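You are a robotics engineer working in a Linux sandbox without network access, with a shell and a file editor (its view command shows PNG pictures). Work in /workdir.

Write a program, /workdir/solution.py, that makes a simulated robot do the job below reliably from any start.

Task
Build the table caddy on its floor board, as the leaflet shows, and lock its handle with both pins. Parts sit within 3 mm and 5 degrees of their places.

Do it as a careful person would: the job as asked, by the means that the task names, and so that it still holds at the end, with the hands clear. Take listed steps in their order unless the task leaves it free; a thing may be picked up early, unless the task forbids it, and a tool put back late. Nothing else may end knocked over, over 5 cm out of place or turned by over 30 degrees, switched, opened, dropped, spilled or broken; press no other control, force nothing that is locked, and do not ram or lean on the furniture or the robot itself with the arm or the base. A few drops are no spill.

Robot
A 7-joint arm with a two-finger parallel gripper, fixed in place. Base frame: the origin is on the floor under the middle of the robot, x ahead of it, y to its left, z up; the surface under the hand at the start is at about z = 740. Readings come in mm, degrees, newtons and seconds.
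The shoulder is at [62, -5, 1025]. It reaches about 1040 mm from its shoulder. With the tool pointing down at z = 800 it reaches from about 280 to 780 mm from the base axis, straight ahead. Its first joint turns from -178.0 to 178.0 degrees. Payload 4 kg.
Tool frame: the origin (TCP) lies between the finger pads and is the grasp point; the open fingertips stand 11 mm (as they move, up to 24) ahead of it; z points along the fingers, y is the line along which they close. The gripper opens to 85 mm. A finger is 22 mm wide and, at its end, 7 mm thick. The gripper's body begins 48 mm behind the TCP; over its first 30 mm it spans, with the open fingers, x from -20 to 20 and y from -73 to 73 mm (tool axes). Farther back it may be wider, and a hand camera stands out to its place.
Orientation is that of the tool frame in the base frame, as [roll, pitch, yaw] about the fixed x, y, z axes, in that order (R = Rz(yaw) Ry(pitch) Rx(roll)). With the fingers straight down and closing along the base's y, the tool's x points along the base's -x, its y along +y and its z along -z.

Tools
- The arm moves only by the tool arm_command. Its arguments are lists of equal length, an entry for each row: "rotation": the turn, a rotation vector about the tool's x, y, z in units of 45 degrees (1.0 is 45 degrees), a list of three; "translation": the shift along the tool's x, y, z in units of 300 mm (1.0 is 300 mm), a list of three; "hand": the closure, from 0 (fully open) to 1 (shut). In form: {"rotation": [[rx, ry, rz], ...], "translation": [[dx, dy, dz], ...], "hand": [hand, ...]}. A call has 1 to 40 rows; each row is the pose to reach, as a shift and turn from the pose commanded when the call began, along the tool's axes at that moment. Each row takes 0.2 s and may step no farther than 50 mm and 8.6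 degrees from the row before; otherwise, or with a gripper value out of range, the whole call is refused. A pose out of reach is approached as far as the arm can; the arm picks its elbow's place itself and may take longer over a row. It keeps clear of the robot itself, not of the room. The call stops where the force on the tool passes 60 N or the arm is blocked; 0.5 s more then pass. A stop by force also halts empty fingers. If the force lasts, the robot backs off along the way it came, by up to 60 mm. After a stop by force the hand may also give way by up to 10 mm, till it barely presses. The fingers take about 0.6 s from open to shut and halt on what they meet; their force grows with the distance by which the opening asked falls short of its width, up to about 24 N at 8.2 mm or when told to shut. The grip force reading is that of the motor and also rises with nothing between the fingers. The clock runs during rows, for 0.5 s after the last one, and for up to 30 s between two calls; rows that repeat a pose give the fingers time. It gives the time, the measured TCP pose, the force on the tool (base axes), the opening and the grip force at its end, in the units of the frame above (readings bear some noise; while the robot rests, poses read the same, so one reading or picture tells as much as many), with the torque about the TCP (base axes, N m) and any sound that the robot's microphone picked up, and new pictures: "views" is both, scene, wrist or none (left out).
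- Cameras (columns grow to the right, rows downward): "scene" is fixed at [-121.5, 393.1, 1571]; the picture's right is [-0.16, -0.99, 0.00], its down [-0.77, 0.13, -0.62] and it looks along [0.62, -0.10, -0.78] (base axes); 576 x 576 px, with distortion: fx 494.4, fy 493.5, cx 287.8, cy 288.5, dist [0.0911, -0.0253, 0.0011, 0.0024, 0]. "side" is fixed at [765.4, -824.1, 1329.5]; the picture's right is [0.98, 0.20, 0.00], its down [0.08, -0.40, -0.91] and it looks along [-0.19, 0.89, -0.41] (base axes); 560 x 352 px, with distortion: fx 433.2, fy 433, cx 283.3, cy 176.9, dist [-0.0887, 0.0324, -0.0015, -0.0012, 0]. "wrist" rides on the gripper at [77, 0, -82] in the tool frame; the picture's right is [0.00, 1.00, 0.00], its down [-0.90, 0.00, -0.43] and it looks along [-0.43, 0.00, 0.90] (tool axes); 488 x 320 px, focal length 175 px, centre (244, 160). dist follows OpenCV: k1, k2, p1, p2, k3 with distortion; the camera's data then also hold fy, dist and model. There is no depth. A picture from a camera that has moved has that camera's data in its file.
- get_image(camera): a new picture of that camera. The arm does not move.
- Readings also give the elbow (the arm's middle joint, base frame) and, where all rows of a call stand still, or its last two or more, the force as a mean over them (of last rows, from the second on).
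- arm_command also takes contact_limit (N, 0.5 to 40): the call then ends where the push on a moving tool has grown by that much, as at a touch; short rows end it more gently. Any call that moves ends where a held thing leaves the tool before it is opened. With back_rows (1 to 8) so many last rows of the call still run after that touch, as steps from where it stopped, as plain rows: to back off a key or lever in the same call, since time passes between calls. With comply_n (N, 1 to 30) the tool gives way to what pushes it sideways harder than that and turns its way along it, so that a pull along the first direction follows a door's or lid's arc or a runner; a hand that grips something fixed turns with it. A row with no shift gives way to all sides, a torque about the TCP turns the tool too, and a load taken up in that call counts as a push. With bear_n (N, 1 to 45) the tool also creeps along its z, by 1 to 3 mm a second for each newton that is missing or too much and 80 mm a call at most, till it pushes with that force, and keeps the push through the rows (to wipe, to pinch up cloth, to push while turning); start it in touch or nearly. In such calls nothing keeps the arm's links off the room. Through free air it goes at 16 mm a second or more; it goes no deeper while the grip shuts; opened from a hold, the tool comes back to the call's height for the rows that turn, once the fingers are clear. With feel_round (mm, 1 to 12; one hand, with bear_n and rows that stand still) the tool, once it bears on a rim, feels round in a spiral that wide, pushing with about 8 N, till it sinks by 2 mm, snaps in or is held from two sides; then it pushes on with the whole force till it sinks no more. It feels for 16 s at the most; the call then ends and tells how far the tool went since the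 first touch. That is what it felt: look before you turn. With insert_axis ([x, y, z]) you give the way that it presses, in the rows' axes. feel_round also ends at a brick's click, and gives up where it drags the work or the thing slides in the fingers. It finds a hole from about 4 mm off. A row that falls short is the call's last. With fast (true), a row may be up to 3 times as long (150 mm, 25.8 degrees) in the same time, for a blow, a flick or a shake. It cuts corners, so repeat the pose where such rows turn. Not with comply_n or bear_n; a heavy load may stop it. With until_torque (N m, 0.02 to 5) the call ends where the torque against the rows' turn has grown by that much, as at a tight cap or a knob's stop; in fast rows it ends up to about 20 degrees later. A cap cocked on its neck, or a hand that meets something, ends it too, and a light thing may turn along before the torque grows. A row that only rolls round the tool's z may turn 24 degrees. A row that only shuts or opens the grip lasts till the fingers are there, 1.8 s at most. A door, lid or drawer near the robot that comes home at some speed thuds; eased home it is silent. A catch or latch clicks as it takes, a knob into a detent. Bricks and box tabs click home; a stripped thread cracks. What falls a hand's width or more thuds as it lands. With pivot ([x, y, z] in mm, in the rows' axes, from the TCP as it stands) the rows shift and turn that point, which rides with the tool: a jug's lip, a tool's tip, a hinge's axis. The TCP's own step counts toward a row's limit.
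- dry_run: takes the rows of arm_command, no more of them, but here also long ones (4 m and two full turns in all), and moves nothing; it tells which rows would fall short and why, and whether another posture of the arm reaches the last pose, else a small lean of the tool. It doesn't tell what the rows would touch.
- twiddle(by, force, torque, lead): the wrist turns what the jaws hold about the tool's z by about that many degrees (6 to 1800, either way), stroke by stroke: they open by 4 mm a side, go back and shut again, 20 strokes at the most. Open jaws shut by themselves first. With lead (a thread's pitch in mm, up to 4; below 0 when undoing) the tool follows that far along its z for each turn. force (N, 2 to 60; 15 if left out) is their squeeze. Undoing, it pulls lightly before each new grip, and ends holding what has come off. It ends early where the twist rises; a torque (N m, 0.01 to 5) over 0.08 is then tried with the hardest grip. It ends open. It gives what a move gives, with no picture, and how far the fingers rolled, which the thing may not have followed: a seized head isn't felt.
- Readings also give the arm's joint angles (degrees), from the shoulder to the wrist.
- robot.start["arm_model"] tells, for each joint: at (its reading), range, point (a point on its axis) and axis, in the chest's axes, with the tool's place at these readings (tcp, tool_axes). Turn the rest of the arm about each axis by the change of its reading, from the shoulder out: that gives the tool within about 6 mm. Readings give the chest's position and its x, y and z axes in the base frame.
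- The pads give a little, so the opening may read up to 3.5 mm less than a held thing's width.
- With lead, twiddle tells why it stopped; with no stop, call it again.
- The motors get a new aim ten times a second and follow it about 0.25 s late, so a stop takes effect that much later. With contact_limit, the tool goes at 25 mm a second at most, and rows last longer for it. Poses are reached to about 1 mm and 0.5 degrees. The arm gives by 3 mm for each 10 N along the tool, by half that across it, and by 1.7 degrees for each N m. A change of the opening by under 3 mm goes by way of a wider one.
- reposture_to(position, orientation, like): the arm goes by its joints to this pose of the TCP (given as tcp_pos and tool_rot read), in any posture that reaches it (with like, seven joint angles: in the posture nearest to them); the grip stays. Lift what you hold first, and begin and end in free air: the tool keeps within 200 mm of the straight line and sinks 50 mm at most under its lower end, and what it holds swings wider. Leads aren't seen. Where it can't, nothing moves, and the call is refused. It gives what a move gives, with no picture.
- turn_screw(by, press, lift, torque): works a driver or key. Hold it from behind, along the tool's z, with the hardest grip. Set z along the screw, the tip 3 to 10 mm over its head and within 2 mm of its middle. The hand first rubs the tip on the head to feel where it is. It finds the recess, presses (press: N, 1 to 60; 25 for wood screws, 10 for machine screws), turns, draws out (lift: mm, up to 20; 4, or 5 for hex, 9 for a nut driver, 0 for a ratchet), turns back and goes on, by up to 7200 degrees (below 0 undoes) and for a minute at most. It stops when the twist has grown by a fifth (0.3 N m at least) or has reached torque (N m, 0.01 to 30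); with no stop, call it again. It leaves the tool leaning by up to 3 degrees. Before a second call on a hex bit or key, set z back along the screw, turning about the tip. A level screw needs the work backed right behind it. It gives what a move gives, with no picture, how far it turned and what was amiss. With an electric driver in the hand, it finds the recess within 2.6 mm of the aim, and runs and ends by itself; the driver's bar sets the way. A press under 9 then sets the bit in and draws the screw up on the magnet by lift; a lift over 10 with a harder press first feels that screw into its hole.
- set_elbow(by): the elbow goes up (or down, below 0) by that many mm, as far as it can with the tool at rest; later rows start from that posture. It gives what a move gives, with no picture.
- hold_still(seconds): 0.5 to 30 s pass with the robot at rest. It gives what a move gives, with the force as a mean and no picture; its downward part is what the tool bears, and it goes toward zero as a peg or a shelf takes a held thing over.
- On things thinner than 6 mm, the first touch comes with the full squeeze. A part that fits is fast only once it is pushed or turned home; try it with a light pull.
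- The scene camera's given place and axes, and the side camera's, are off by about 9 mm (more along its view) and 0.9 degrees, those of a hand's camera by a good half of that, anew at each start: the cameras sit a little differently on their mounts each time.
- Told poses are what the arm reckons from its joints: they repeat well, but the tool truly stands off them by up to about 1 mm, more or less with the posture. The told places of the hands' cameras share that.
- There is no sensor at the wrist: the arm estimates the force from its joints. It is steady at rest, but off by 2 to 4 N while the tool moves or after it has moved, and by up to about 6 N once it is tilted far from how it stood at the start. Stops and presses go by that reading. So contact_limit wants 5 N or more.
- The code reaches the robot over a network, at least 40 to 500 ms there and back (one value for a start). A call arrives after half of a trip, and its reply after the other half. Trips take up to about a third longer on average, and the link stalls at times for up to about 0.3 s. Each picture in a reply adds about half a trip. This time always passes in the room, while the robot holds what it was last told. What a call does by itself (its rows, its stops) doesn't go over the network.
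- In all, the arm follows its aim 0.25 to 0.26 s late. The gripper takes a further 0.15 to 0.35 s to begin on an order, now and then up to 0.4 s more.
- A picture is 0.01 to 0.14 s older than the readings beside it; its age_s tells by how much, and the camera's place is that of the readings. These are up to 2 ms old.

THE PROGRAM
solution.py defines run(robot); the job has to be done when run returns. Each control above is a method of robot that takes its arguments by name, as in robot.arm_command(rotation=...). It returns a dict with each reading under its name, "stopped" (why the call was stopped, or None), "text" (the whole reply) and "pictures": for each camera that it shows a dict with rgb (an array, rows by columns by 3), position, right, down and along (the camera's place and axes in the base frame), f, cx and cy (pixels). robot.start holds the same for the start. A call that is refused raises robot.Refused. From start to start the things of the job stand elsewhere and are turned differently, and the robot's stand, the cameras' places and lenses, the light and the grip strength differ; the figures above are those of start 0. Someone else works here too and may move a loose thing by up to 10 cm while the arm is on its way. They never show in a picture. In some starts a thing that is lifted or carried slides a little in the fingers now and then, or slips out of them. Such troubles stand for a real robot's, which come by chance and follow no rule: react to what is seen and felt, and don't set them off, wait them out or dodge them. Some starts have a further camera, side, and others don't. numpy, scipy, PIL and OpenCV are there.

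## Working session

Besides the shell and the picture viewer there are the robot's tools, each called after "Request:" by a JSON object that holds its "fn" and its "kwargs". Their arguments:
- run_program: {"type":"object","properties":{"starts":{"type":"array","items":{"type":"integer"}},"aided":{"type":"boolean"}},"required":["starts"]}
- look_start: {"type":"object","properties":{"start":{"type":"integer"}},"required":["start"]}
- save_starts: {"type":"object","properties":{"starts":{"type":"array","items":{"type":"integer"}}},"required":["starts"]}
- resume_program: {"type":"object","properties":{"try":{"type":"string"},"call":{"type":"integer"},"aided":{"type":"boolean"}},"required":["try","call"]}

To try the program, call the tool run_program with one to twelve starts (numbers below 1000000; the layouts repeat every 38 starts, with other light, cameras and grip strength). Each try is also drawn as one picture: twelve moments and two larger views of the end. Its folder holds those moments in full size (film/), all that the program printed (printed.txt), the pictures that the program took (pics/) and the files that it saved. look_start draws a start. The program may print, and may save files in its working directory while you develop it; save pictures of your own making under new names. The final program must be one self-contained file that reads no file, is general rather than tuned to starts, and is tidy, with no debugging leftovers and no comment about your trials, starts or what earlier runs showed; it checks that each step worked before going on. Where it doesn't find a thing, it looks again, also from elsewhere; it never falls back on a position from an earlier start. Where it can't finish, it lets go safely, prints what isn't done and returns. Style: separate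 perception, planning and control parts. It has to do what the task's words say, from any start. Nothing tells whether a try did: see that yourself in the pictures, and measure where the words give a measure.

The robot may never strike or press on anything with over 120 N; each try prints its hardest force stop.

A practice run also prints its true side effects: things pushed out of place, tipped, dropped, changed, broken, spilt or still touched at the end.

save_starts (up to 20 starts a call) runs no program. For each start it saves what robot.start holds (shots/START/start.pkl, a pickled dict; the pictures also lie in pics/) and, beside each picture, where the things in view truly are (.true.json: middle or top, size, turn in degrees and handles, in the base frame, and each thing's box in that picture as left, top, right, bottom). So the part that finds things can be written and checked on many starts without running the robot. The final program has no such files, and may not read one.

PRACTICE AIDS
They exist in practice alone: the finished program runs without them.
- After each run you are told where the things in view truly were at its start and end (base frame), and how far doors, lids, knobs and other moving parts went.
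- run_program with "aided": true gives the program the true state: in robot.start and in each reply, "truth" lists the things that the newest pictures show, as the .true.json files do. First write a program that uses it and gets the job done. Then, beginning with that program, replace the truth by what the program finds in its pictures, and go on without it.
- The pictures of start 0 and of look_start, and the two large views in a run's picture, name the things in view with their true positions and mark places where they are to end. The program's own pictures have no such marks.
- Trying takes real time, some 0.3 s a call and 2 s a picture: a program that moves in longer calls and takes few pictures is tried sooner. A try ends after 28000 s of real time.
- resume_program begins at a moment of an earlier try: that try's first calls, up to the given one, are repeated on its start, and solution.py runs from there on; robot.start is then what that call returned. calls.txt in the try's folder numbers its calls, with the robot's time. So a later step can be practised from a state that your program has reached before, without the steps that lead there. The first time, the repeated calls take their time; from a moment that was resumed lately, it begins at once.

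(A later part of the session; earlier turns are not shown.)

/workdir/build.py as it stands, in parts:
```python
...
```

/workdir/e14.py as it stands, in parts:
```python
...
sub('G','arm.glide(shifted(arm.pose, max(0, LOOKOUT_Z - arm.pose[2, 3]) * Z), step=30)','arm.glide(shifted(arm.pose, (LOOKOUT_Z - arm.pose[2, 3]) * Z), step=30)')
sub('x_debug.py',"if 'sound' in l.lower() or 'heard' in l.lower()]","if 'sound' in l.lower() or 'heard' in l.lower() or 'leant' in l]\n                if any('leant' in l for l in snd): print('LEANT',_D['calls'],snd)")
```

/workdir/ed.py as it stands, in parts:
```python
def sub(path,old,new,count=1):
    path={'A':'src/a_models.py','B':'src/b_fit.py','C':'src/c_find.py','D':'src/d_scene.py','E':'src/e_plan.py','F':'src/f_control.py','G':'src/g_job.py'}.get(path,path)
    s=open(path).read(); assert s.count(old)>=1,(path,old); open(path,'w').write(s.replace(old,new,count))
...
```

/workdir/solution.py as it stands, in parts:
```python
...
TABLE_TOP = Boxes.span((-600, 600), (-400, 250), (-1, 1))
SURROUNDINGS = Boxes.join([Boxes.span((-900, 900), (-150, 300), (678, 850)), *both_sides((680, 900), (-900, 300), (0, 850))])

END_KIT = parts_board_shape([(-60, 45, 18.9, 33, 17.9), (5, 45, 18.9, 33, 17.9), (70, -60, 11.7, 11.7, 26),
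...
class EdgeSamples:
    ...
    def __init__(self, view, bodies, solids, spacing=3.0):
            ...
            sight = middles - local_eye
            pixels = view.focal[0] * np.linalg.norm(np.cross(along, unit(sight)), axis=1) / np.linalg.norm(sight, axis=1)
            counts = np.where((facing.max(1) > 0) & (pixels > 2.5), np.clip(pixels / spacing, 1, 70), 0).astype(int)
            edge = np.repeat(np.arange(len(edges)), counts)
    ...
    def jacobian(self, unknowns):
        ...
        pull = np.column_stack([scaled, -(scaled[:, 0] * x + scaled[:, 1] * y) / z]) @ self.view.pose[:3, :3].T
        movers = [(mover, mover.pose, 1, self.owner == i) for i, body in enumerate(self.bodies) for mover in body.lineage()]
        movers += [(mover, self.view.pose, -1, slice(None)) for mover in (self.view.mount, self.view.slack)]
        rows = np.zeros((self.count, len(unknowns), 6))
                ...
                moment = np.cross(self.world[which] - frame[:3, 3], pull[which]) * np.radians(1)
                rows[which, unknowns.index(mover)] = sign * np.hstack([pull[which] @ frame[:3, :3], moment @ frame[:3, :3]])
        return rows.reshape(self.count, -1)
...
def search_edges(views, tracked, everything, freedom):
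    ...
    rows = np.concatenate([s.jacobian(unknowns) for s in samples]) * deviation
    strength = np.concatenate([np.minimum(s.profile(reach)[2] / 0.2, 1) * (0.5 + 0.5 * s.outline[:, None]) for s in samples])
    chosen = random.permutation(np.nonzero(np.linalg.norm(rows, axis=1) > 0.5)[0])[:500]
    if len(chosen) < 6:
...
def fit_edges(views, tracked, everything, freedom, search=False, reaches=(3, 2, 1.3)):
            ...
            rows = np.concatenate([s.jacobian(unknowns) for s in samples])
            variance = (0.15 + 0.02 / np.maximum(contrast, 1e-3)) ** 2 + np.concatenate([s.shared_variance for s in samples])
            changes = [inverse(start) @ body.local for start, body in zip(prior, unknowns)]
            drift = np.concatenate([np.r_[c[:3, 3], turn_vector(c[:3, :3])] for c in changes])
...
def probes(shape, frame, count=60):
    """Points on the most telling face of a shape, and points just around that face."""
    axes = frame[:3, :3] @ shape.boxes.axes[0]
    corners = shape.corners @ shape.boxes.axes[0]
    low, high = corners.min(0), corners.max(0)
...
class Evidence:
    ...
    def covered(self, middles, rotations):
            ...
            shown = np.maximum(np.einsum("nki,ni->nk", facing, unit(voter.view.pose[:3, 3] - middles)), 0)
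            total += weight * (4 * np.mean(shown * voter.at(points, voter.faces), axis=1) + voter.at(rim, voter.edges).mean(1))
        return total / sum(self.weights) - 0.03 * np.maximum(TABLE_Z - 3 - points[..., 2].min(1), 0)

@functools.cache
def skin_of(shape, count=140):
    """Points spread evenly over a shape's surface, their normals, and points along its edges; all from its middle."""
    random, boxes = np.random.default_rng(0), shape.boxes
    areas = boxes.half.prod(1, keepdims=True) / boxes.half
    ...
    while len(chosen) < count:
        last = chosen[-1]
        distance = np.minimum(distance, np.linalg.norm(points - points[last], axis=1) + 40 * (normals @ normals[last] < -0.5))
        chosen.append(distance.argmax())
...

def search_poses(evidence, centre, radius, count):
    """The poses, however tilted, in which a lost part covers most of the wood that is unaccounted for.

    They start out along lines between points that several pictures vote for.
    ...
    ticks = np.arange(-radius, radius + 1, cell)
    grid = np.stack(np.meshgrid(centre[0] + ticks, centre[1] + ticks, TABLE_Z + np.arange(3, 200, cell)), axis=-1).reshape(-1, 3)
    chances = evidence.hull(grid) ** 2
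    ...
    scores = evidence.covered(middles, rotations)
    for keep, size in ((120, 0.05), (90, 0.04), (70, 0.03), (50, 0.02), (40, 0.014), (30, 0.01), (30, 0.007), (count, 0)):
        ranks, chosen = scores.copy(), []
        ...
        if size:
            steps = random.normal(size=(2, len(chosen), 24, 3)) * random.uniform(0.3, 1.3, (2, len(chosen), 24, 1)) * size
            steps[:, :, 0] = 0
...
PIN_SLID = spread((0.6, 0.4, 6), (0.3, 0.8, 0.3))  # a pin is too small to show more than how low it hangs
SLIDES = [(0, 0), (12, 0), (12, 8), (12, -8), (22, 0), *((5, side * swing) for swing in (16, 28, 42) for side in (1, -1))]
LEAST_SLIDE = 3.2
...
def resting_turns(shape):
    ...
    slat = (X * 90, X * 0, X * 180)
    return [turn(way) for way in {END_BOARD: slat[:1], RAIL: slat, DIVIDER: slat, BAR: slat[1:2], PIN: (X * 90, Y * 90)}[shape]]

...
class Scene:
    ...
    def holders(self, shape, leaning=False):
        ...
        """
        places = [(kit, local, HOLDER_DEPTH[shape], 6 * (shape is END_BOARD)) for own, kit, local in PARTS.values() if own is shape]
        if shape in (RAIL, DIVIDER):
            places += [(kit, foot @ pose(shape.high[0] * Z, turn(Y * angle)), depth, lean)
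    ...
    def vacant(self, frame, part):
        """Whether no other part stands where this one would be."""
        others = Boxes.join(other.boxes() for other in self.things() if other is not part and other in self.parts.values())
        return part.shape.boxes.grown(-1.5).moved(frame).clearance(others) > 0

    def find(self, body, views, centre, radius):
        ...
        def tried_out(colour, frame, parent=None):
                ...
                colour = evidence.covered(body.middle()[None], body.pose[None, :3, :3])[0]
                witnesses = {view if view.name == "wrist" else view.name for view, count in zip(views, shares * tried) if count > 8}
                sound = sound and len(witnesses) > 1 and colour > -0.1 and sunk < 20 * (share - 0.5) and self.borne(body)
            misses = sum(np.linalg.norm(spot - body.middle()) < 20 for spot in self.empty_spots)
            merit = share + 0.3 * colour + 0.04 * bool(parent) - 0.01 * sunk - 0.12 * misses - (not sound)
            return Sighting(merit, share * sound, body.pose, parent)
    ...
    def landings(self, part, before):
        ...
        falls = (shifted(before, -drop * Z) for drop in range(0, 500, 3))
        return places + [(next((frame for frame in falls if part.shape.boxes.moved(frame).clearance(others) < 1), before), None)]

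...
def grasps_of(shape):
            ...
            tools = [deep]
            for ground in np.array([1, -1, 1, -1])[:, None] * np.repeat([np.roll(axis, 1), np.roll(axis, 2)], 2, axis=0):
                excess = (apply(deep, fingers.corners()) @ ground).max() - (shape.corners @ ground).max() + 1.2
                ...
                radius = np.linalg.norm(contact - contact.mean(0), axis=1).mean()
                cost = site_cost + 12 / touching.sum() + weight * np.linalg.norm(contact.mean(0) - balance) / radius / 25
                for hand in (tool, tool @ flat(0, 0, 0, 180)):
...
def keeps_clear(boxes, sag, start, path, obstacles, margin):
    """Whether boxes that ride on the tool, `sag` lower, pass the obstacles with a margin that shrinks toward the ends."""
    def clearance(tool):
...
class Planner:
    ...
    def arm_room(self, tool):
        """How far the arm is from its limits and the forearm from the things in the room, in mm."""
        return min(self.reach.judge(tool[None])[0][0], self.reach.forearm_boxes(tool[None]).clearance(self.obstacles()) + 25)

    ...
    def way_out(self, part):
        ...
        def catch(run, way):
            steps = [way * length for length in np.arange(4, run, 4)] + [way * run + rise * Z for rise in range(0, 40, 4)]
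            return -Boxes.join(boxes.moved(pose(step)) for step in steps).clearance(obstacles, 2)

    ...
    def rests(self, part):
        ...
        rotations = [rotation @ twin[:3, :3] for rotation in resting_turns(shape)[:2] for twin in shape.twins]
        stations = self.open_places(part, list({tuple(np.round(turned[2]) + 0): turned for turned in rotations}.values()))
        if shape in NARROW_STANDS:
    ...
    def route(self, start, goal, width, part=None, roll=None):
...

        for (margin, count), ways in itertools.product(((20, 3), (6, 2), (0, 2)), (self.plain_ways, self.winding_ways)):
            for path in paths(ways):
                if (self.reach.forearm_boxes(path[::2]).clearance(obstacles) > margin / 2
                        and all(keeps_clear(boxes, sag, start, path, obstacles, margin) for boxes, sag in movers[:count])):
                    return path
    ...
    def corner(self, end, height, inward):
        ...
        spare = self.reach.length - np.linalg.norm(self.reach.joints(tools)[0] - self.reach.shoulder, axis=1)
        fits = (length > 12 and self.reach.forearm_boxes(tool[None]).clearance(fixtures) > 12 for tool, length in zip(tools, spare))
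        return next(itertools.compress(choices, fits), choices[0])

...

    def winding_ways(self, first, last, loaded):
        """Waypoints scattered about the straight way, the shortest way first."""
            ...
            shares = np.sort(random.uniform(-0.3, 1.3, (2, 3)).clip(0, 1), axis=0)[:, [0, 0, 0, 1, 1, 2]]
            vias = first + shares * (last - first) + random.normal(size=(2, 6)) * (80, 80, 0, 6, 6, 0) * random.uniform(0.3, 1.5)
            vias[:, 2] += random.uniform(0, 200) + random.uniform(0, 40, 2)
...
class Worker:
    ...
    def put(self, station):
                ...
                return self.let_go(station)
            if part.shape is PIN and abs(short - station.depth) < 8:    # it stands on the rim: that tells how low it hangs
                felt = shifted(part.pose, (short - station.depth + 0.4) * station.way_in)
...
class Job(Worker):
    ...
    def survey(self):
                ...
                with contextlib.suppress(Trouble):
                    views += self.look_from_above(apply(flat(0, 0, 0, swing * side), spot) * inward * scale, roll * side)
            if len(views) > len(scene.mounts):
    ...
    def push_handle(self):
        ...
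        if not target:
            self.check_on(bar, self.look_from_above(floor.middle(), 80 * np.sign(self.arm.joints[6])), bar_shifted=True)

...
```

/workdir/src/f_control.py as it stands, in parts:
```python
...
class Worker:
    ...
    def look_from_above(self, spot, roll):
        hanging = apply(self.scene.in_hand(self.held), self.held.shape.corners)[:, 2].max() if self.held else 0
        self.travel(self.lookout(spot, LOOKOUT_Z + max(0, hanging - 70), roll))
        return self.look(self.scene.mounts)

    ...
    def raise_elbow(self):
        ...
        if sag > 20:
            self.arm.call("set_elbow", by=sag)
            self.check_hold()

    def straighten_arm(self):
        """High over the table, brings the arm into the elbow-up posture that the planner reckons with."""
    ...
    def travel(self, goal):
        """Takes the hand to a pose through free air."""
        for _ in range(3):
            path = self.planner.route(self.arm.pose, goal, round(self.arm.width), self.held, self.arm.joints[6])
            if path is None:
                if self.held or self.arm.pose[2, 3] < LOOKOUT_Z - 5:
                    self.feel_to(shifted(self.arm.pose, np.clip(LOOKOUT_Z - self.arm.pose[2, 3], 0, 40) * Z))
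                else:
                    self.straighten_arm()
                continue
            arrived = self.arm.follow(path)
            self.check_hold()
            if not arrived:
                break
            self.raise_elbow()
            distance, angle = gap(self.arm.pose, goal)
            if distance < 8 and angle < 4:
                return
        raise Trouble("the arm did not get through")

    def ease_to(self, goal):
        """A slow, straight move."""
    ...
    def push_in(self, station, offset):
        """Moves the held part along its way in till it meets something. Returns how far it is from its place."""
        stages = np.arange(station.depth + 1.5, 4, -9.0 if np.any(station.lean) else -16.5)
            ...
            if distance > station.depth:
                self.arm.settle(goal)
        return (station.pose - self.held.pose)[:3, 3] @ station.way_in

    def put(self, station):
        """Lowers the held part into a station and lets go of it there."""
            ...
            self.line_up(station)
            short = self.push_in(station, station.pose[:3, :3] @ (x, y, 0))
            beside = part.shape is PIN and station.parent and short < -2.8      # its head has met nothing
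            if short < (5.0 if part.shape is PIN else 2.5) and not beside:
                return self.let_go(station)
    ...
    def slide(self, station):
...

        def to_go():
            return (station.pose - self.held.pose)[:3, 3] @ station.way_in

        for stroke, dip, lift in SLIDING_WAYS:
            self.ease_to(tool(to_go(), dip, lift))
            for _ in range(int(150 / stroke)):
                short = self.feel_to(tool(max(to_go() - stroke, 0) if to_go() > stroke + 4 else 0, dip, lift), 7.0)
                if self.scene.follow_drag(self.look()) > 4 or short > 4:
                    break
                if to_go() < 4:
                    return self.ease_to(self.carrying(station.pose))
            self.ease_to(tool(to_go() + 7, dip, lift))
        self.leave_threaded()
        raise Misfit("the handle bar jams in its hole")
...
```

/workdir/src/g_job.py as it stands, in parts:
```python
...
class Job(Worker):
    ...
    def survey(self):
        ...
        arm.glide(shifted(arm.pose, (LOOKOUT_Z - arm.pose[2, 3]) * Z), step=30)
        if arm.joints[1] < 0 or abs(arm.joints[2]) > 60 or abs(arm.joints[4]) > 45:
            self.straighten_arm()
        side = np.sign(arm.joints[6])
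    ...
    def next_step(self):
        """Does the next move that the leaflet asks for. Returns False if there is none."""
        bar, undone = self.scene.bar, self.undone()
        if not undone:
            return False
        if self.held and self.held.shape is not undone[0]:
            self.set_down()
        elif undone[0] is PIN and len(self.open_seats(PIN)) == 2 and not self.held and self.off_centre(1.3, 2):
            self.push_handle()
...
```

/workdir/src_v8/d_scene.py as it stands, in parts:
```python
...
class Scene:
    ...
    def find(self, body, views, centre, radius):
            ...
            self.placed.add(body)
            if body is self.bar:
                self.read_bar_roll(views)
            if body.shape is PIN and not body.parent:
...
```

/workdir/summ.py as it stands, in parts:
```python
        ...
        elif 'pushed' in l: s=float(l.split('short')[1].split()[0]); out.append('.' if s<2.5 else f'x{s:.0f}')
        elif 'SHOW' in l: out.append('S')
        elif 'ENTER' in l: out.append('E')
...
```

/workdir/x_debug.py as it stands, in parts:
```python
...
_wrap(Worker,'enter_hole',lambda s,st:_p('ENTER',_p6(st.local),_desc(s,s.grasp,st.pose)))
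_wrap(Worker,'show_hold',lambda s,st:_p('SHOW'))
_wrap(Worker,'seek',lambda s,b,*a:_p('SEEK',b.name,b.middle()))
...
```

```bash
cd /workdir && cat > e19.py <<'EOF'
from ed import *
# bar model upright
sub('G','''        bar, undone = self.scene.bar, self.undone()
        if not undone:
            return False
''','''        bar, undone = self.scene.bar, self.undone()
        if not undone:
            return False
        if bar.parent is self.scene.floor and bar.local[2, 2] < 0:      # the face that lies on top takes the pins
            bar.put(bar.pose @ pose(rotation=turn(X * 180)), bar.parent)
''')
sub('D','''            if body is self.bar:
                self.read_bar_roll(views)''','''            if body is self.bar and not body.parent:
                self.read_bar_roll(views)''')
# posture
sub('F','''            self.arm.call("set_elbow", by=sag)
''','''            self.arm.call("set_elbow", by=min(sag, 300))
''')
sub('F','''    def straighten_arm(self):''','''    def contorted(self):
        """Whether the arm is far from the posture in which its hand plainly points down."""
        joints = self.arm.joints
        return joints[1] < 0 or joints[5] < 0 or abs(joints[2]) > 60 or abs(joints[4]) > 45

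    def straighten_arm(self):''')
sub('G','''        if arm.joints[1] < 0 or abs(arm.joints[2]) > 60 or abs(arm.joints[4]) > 45:
''','''        if self.contorted():
''')
between('F','''        for _ in range(3):
            path = self.planner.route(''','''    def ease_to''','''        for _ in range(3):
            path = self.planner.route(self.arm.pose, goal, round(self.arm.width), self.held, self.arm.joints[6])
            if path is not None:
                arrived = self.arm.follow(path)
                self.check_hold()
                if not arrived:
                    break
                self.raise_elbow()
                distance, angle = gap(self.arm.pose, goal)
                if distance < 8 and angle < 4:
                    return
            if not self.held and self.arm.pose[2, 3] > LOOKOUT_Z - 25 and (path is None or self.contorted()):
                self.straighten_arm()
            elif path is None:
                self.feel_to(shifted(self.arm.pose, np.clip(LOOKOUT_Z - self.arm.pose[2, 3], 0, 40) * Z))
        raise Trouble("the arm did not get through")

''')
sub('F','''        self.travel(self.lookout(spot, LOOKOUT_Z + max(0, hanging - 70), roll))
''','''        tool = self.lookout(spot, LOOKOUT_Z + max(0, hanging - 70), roll)
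        self.travel(tool)
        if self.contorted() and not self.held:
            self.straighten_arm()
            self.travel(tool)
''')
# part that is in its socket but not home
sub('F','''    def put(self, station):''','''    def push_home(self, station):
        """A part that stops halfway into its socket may have slid in the fingers: sets it straight and pushes on."""
        part = self.held
        hold = self.measure_hold(station, self.look())
        if hold.slid and not hold.unclear:
            proud = apply(station.pose - part.pose, part.shape.corners) @ station.way_in
            self.ease_to(self.carrying(station.short_of(max(proud.max(), 0) + 2)))
            self.feel_to(self.carrying(station.short_of(-6)), 9.0)

    def short_of(self, station):
        """How far the held part has yet to go along its way in."""
        return (station.pose - self.held.pose)[:3, 3] @ station.way_in

    def put(self, station):''')
sub('F','''        """Moves the held part along its way in till it meets something. Returns how far it is from its place."""''',
 '''        """Moves the held part along its way in till it meets something."""''')
sub('F','''                self.arm.settle(goal)
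        return (station.pose - self.held.pose)[:3, 3] @ station.way_in
''','''                self.arm.settle(goal)
        if self.held.shape is not PIN and 2.5 <= self.short_of(station) < station.depth - 3:
            self.push_home(station)
''')
sub('F','''            short = self.push_in(station, station.pose[:3, :3] @ (x, y, 0))
''','''            self.push_in(station, station.pose[:3, :3] @ (x, y, 0))
            short = self.short_of(station)
''')
sub('F','''        def to_go():
            return (station.pose - self.held.pose)[:3, 3] @ station.way_in

''','')
s=open('src/f_control.py').read()
s=s.replace('self.short_of(station)','self.to_go(station)').replace('def short_of(self, station)','def to_go(self, station)')
s=s.replace('''            self.ease_to(tool(to_go(), dip, lift))
            for _ in range(int(150 / stroke)):
                short = self.feel_to(tool(max(to_go() - stroke, 0) if to_go() > stroke + 4 else 0, dip, lift), 7.0)
                if self.scene.follow_drag(self.look()) > 4 or short > 4:
                    break
                if to_go() < 4:
                    return self.ease_to(self.carrying(station.pose))
            self.ease_to(tool(to_go() + 7, dip, lift))
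''','''            self.ease_to(tool(self.to_go(station), dip, lift))
            for _ in range(int(150 / stroke)):
                left = self.to_go(station) - stroke
                short = self.feel_to(tool(left if left > 4 else 0, dip, lift), 7.0)
                if self.scene.follow_drag(self.look()) > 4 or short > 4:
                    break
                if self.to_go(station) < 4:
                    return self.ease_to(self.carrying(station.pose))
            self.ease_to(tool(self.to_go(station) + 7, dip, lift))
''')
open('src/f_control.py','w').write(s)
sub('x_debug.py',"round(r,1),'off'","round(s.to_go(st),1),'off'")
sub('x_debug.py',"_wrap(Worker,'show_hold'","_wrap(Worker,'push_home',lambda s,st:_p('HOME',round(s.to_go(st),1)))\n_wrap(Worker,'straighten_arm',lambda s:_p('STRAIGHTEN',np.array(s.arm.joints)))\n_wrap(Worker,'show_hold'")
sub('summ.py',"        elif 'SHOW' in l","        elif 'HOME' in l: out.append('H')\n        elif 'STRAIGHTEN' in l: out.append('R')\n        elif 'SHOW' in l")
EOF
python e19.py && grep -n "to_go" src/f_control.py | head -20; grep -h "taken w\|pushed" runs/026_*/log.txt | sed 's/.*\[\([^]]*\)\] *$/\1/' | awk '{if($3>55||$3<-55||$5>45||$5<-45||$6<5||$2<5) n++; t++} END{print n,t}'; grep -h "set_elbow" runs/026_*/log.txt | wc -l
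```

```text
348:        if self.held.shape is not PIN and 2.5 <= self.to_go(station) < station.depth - 3:
360:    def to_go(self, station):
373:            short = self.to_go(station)
418:            self.ease_to(tool(self.to_go(station), dip, lift))
420:                left = self.to_go(station) - stroke
424:                if self.to_go(station) < 4:
426:            self.ease_to(tool(self.to_go(station) + 7, dip, lift))
6 229
37
```

```bash
cd /workdir && export OMP_NUM_THREADS=1 OPENBLAS_NUM_THREADS=1 && cat > t65.py <<'EOF'
from sim import *
for i in eval(sys.argv[1]):
  for roll in (90,-90):
    job=setup(i); job.scene.bar.put(job.scene.bar.pose@pose(rotation=turn(X*roll)))
    r=go(job); print(i,roll,r,' '.join(x for x in job.log if x[0] in 'h!')[:90],end=' | ',flush=True)
  print()
EOF
(timeout 570 python t65.py "range(0,38,2)" > o1.txt 2>&1 & timeout 570 python t65.py "range(1,38,2)" > o2.txt 2>&1; wait); cat o1.txt o2.txt | sed 's/h:w16t0//g; s/w16//g; s/  */ /g' | cut -c1-170
```

```text
0 90 ok h:t90 | 0 -90 ok h:t90 | 
2 90 ok h:t90 | 2 -90 ok h:t90 | 
4 90 ok h:t90 | 4 -90 ok h:t90 | 
6 90 ok h:t90 | 6 -90 ok h:t90 | 
8 90 ok h:t90 | 8 -90 ok h:t90 | 
10 90 ok h:t90 | 10 -90 ok h:t90 | 
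12 90 ok h:t90 | 12 -90 ok h:t90 | 
14 90 ok h:t90 | 14 -90 ok h:t90 | 
16 90 ok h:t90 | 16 -90 ok h:t90 | 
18 90 ok h:t90 | 18 -90 ok h:t90 | 
20 90 ok h:t90 | 20 -90 ok h:t90 | 
22 90 ok h:t90 | 22 -90 ok h:t90 | 
24 90 ok h:t90 | 24 -90 ok h:t90 | 
26 90 ok h:t90 | 26 -90 ok h:t90 | 
28 90 ok h:t90 | 28 -90 ok h:t90 | 
30 90 ok h:t90 | 30 -90 ok h:t90 | 
32 90 ok h:t90 | 32 -90 ok h:t90 | 
34 90 ok h:t90 | 34 -90 ok h:t90 | 
36 90 ok h:t90 | 36 -90 ok h:t90 | 
1 90 ok h:t90 h:t15 | 1 -90 ok h:t90 h:t15 | 
3 90 ok h:t90 | 3 -90 ok h:t90 | 
5 90 ok h:t90 | 5 -90 ok h:t90 | 
7 90 ok h:t90 | 7 -90 ok h:t90 | 
9 90 ok h:t90 | 9 -90 ok h:t90 | 
11 90 ok h:t90 | 11 -90 ok h:t90 | 
13 90 ok h:t90 | 13 -90 ok h:t90 | 
15 90 ok h:t90 h:t15 | 15 -90 ok h:t90 h:t15 | 
17 90 ok h:t90 | 17 -90 ok h:t90 | 
19 90 ok h:t90 | 19 -90 ok h:t90 | 
21 90 ok h:t90 | 21 -90 ok h:t90 | 
23 90 ok h:t90 | 23 -90 ok h:t90 | 
25 90 ok h:t90 | 25 -90 ok h:t90 | 
27 90 ok h:t90 | 27 -90 ok h:t90 | 
29 90 ok h:t90 | 29 -90 ok h:t90 | 
31 90 ok h:t90 | 31 -90 ok h:t90 | 
33 90 ok h:t90 h:t30 | 33 -90 ok h:t90 h:t30 | 
35 90 ok h:t90 | 35 -90 ok h:t90 | 
37 90 ok h:t90 | 37 -90 ok h:t90 | 
```

```bash
cd /workdir && python build.py && awk 'length>120{n++} length>130{m++} END{print n, m}' solution.py; python -m pyflakes solution.py 2>&1 | head; python - <<'EOF'
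import ast,re,collections
s=open('/workdir/solution.py').read(); t=ast.parse(s)
names=set()
for n in ast.walk(t):
    if isinstance(n,(ast.FunctionDef,ast.ClassDef)): names.add(n.name)
for n in t.body:
    if isinstance(n,ast.Assign):
        for x in ast.walk(n.targets[0]):
            if isinstance(x,ast.Name): names.add(x.id)
for n in ast.walk(t):
    if isinstance(n,ast.Attribute) and isinstance(n.ctx,ast.Store): names.add(n.attr)
print([n for n in names if len(re.findall(r'\b'+n+r'\b',s))<2])
for f in ast.walk(t):
    if isinstance(f,ast.FunctionDef):
        st={x.id for x in ast.walk(f) if isinstance(x,ast.Name) and isinstance(x.ctx,ast.Store)}|{a.arg for a in f.args.args}
        ld={x.id for x in ast.walk(f) if isinstance(x,ast.Name) and isinstance(x.ctx,ast.Load)}
        u=st-ld-{'_','self'}
        if u: print(f.name,u)
EOF
grep -n '.\{121,\}' src/*.py | cut -d: -f1,2 | tr '\n' ' ' | sed 's/src\///g; s/_[a-z]*\.py//g'; python -V
```

```text
2577 lines
31 4
python3.13: No module named pyflakes
[]
propose {'score'}
winding_ways {'loaded'}
a:333 b:95 b:160 b:166 b:197 b:230 c:176 c:195 c:198 c:200 c:212 c:227 c:236 d:13 d:26 d:226 d:235 d:256 d:257 d:318 e:118 e:129 e:224 e:258 e:327 e:423 e:465 e:476 e:498 f:377 g:36 Python 3.13.15
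```

```bash
cd /workdir && cat > e20.py <<'EOF'
from ed import *
sub('A','''SURROUNDINGS = Boxes.join([Boxes.span((-900, 900), (-150, 300), (678, 850)), *both_sides((680, 900), (-900, 300), (0, 850))])''',
'''SURROUNDINGS = Boxes.join([Boxes.span((-900, 900), (-150, 300), (678, 850)),
                           *both_sides((680, 900), (-900, 300), (0, 850))])''')
sub('B','''            pixels = view.focal[0] * np.linalg.norm(np.cross(along, unit(sight)), axis=1) / np.linalg.norm(sight, axis=1)
''','''            breadth = np.linalg.norm(np.cross(along, unit(sight)), axis=1)
            pixels = view.focal[0] * breadth / np.linalg.norm(sight, axis=1)
''')
sub('B','''        movers = [(mover, mover.pose, 1, self.owner == i) for i, body in enumerate(self.bodies) for mover in body.lineage()]''',
'''        movers = [(mover, mover.pose, 1, self.owner == i)
                  for i, body in enumerate(self.bodies) for mover in body.lineage()]''')
sub('B','''                rows[which, unknowns.index(mover)] = sign * np.hstack([pull[which] @ frame[:3, :3], moment @ frame[:3, :3]])''',
'''                axes = frame[:3, :3]
                rows[which, unknowns.index(mover)] = sign * np.hstack([pull[which] @ axes, moment @ axes])''')
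sub('B','''    strength = np.concatenate([np.minimum(s.profile(reach)[2] / 0.2, 1) * (0.5 + 0.5 * s.outline[:, None]) for s in samples])''',
'''    strength = np.concatenate([np.minimum(s.profile(reach)[2] / 0.2, 1) * (0.5 + 0.5 * s.outline[:, None])
                               for s in samples])''')
sub('B','''            variance = (0.15 + 0.02 / np.maximum(contrast, 1e-3)) ** 2 + np.concatenate([s.shared_variance for s in samples])''',
'''            variance = (0.15 + 0.02 / np.maximum(contrast, 1e-3)) ** 2
            variance += np.concatenate([s.shared_variance for s in samples])''')
sub('C','''            total += weight * (4 * np.mean(shown * voter.at(points, voter.faces), axis=1) + voter.at(rim, voter.edges).mean(1))''',
'''            faces, edges = shown * voter.at(points, voter.faces), voter.at(rim, voter.edges)
            total += weight * (4 * faces.mean(1) + edges.mean(1))''')
between('C','''        last = chosen[-1]
''','''

def search_poses''','''        opposite = normals @ normals[chosen[-1]] < -0.5
        distance = np.minimum(distance, np.linalg.norm(points - points[chosen[-1]], axis=1) + 40 * opposite)
        chosen.append(distance.argmax())
    marks = np.cumsum([0, *np.linalg.norm(shape.edges[:, 1] - shape.edges[:, 0], axis=1)])
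    edge, share = np.divmod(np.interp(np.linspace(0, marks[-1], count // 2, False), marks, range(len(marks))), 1)
    ends = shape.edges[edge.astype(int)]
    rim = ends[:, 0] + share[:, None] * (ends[:, 1] - ends[:, 0])
    return points[chosen] - shape.middle, normals[chosen], rim - shape.middle
''')
sub('C','''    grid = np.stack(np.meshgrid(centre[0] + ticks, centre[1] + ticks, TABLE_Z + np.arange(3, 200, cell)), axis=-1).reshape(-1, 3)''',
'''    heights = TABLE_Z + np.arange(3, 200, cell)
    grid = np.stack(np.meshgrid(centre[0] + ticks, centre[1] + ticks, heights), axis=-1).reshape(-1, 3)''')
sub('C','''    for keep, size in ((120, 0.05), (90, 0.04), (70, 0.03), (50, 0.02), (40, 0.014), (30, 0.01), (30, 0.007), (count, 0)):''',
'''    for keep, size in zip((120, 90, 70, 50, 40, 30, 30, count), (0.05, 0.04, 0.03, 0.02, 0.014, 0.01, 0.007, 0)):''')
sub('C','''            steps = random.normal(size=(2, len(chosen), 24, 3)) * random.uniform(0.3, 1.3, (2, len(chosen), 24, 1)) * size''',
'''            steps = size * random.normal(size=(2, keep, 24, 3)) * random.uniform(0.3, 1.3, (2, keep, 24, 1))''')
sub('D','''SLIDES = [(0, 0), (12, 0), (12, 8), (12, -8), (22, 0), *((5, side * swing) for swing in (16, 28, 42) for side in (1, -1))]''',
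'''SLIDES = [(0, 0), (12, 0), (12, 8), (12, -8), (22, 0),     # how far a held part may have dropped and swung
          *((5, side * swing) for swing in (16, 28, 42) for side in (1, -1))]''')
sub('D','''    return [turn(way) for way in {END_BOARD: slat[:1], RAIL: slat, DIVIDER: slat, BAR: slat[1:2], PIN: (X * 90, Y * 90)}[shape]]''',
'''    ways = {END_BOARD: slat[:1], RAIL: slat, DIVIDER: slat, BAR: slat[1:2], PIN: (X * 90, Y * 90)}
    return [turn(way) for way in ways[shape]]''')
sub('D','''        places = [(kit, local, HOLDER_DEPTH[shape], 6 * (shape is END_BOARD)) for own, kit, local in PARTS.values() if own is shape]''',
'''        places = [(kit, local, HOLDER_DEPTH[shape], 6 * (shape is END_BOARD))
                  for own, kit, local in PARTS.values() if own is shape]''')
sub('D','''        others = Boxes.join(other.boxes() for other in self.things() if other is not part and other in self.parts.values())''',
'''        others = Boxes.join(other.boxes() for other in self.things()
                            if other is not part and other in self.parts.values())''')
sub('D','''                witnesses = {view if view.name == "wrist" else view.name for view, count in zip(views, shares * tried) if count > 8}
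                sound = sound and len(witnesses) > 1 and colour > -0.1 and sunk < 20 * (share - 0.5) and self.borne(body)''',
'''                witnesses = {view if view.name == "wrist" else view.name
                             for view, count in zip(views, shares * tried) if count > 8}
                sound = (sound and len(witnesses) > 1 and colour > -0.1 and sunk < 20 * (share - 0.5)
                         and self.borne(body))''')
sub('D','''        return places + [(next((frame for frame in falls if part.shape.boxes.moved(frame).clearance(others) < 1), before), None)]''',
'''        fallen = next((frame for frame in falls if part.shape.boxes.moved(frame).clearance(others) < 1), before)
        return places + [(fallen, None)]''')
sub('E','''            for ground in np.array([1, -1, 1, -1])[:, None] * np.repeat([np.roll(axis, 1), np.roll(axis, 2)], 2, axis=0):''',
'''            for ground in (side * np.roll(axis, step) for step in (1, 2) for side in (1, -1)):''')
sub('E','''                cost = site_cost + 12 / touching.sum() + weight * np.linalg.norm(contact.mean(0) - balance) / radius / 25''',
'''                lever = np.linalg.norm(contact.mean(0) - balance)
                cost = site_cost + 12 / touching.sum() + weight * lever / radius / 25''')
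sub('E','''    """Whether boxes that ride on the tool, `sag` lower, pass the obstacles with a margin that shrinks toward the ends."""''',
'''    """Whether boxes that ride on the tool, `sag` lower, pass the obstacles. The margin shrinks toward the ends."""''')
sub('E','''        return min(self.reach.judge(tool[None])[0][0], self.reach.forearm_boxes(tool[None]).clearance(self.obstacles()) + 25)''',
'''        forearm = self.reach.forearm_boxes(tool[None])
        return min(self.reach.judge(tool[None])[0][0], forearm.clearance(self.obstacles()) + 25)''')
sub('E','''            steps = [way * length for length in np.arange(4, run, 4)] + [way * run + rise * Z for rise in range(0, 40, 4)]''',
'''            steps = [way * length for length in np.arange(4, run, 4)]
            steps += [way * run + rise * Z for rise in range(0, 40, 4)]''')
sub('E','''        stations = self.open_places(part, list({tuple(np.round(turned[2]) + 0): turned for turned in rotations}.values()))''',
'''        by_upper_face = {tuple(np.round(rotation[2]) + 0): rotation for rotation in rotations}
        stations = self.open_places(part, list(by_upper_face.values()))''')
sub('E','''                if (self.reach.forearm_boxes(path[::2]).clearance(obstacles) > margin / 2
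                        and all(keeps_clear(boxes, sag, start, path, obstacles, margin) for boxes, sag in movers[:count])):''',
'''                clear = (keeps_clear(boxes, sag, start, path, obstacles, margin) for boxes, sag in movers[:count])
                if self.reach.forearm_boxes(path[::2]).clearance(obstacles) > margin / 2 and all(clear):''')
sub('E','''        fits = (length > 12 and self.reach.forearm_boxes(tool[None]).clearance(fixtures) > 12 for tool, length in zip(tools, spare))''',
'''        fits = (length > 12 and self.reach.forearm_boxes(tool[None]).clearance(fixtures) > 12
                for tool, length in zip(tools, spare))''')
sub('E','''            vias = first + shares * (last - first) + random.normal(size=(2, 6)) * (80, 80, 0, 6, 6, 0) * random.uniform(0.3, 1.5)''',
'''            scatter = random.normal(size=(2, 6)) * (80, 80, 0, 6, 6, 0) * random.uniform(0.3, 1.5)
            vias = first + shares * (last - first) + scatter''')
sub('E','''        @functools.cache
        def paths(ways):
            found = []
            for waypoints in ways(tool_coordinates(start), tool_coordinates(goal), bool(part)):''','''        @functools.cache
        def paths(winding):
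            first, last, found = tool_coordinates(start), tool_coordinates(goal), []
            for waypoints in self.winding_ways(first, last) if winding else self.plain_ways(first, last, bool(part)):''')
sub('E','''        for (margin, count), ways in itertools.product(((20, 3), (6, 2), (0, 2)), (self.plain_ways, self.winding_ways)):
            for path in paths(ways):''','''        for (margin, count), winding in itertools.product(((20, 3), (6, 2), (0, 2)), (False, True)):
            for path in paths(winding):''')
sub('E','def winding_ways(self, first, last, loaded):','def winding_ways(self, first, last):')
sub('F','''            if part.shape is PIN and abs(short - station.depth) < 8:    # it stands on the rim: that tells how low it hangs''',
'''            if part.shape is PIN and abs(short - station.depth) < 8:    # on the rim, which tells how low it hangs''')
sub('G','''                    views += self.look_from_above(apply(flat(0, 0, 0, swing * side), spot) * inward * scale, roll * side)''',
'''                    beside = apply(flat(0, 0, 0, swing * side), spot) * inward * scale
                    views += self.look_from_above(beside, roll * side)''')
sub('G','''            self.check_on(bar, self.look_from_above(floor.middle(), 80 * np.sign(self.arm.joints[6])), bar_shifted=True)''',
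'''            views = self.look_from_above(floor.middle(), 80 * np.sign(self.arm.joints[6]))
            self.check_on(bar, views, bar_shifted=True)''')
# fault harness: natural kinds of trouble only
s=open('x_fault.py').read()
s=s.replace("shapes=[RAIL,DIVIDER,BAR,PIN]","shapes=[RAIL,DIVIDER,END_BOARD,PIN,BAR]").replace("rnd.permutation(4)[:2]","rnd.choice(5,2,replace=False,p=[.25,.22,.25,.18,.1])")
s=s.replace("_F['stale']=int(rnd.integers(0,9))","_F['stale']=-1").replace("rnd.uniform()<0.4","False").replace("integers(2,len(path))","integers(2,max(3,int(0.7*len(path))))")
open('x_drop.py','w').write(s)
EOF
python e20.py && python build.py && awk 'length>120' solution.py | wc -l; export OMP_NUM_THREADS=1 OPENBLAS_NUM_THREADS=1; python sim.py "[3,33]"; timeout 500 python t45.py 2>&1 | tail -4 | cut -c1-200; python build.py x_debug.py x_drop.py
```

```text
2601 lines
0
3 ok room 35 11s e:w12t8 p:w16t0[8,5] p:w16t0[-9,5]
33 ok room -1 6s e:w12t15 e:w12t8 s:w8t15 h:w16t30 p:w16t45[21,9] p:w16t0[-9,5]
  File "/workdir/t45.py", line 10, in <module>
    for i in eval(sys.argv[1]):
                  ~~~~~~~~^^^
IndexError: list index out of range
2723 lines
```

```bash
cd /workdir && export OMP_NUM_THREADS=1 OPENBLAS_NUM_THREADS=1; (timeout 400 python t45.py "range(0,27,2)" > o1.txt 2>&1 & timeout 400 python t45.py "range(1,27,2)" > o2.txt 2>&1; wait); cat o1.txt o2.txt | wc -l; head -2 o1.txt | cut -c1-200; grep -c "Error" o1.txt o2.txt; cat o1.txt o2.txt | grep -i "bad\|miss\|XX\|False" | cut -c1-160 | head -5
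```

```text
26
 0 end board tilt  84 |  9s ok  e[ 1  0 -1] t  84 sup0.89 sunk0.8 |  9s ok  e[ 1  0 -1] t  84 sup0.94 sunk0.9
 2 pin 1     tilt 116 |  5s BAD e[10 -4  5] t 117 sup0.83 sunk3.2 |  6s BAD e[ 6 -1  2] t 118 sup0.83 sunk1.1
o1.txt:0
o2.txt:0
 2 pin 1     tilt 116 |  5s BAD e[10 -4  5] t 117 sup0.83 sunk3.2 |  6s BAD e[ 6 -1  2] t 118 sup0.83 sunk1.1
26 divider   tilt  90 |  6s BAD e[-1  2  7] t 105 sup0.88 sunk1.3 |  2s ok  e[0 1 0] t  88 sup0.96 sunk0.5
```

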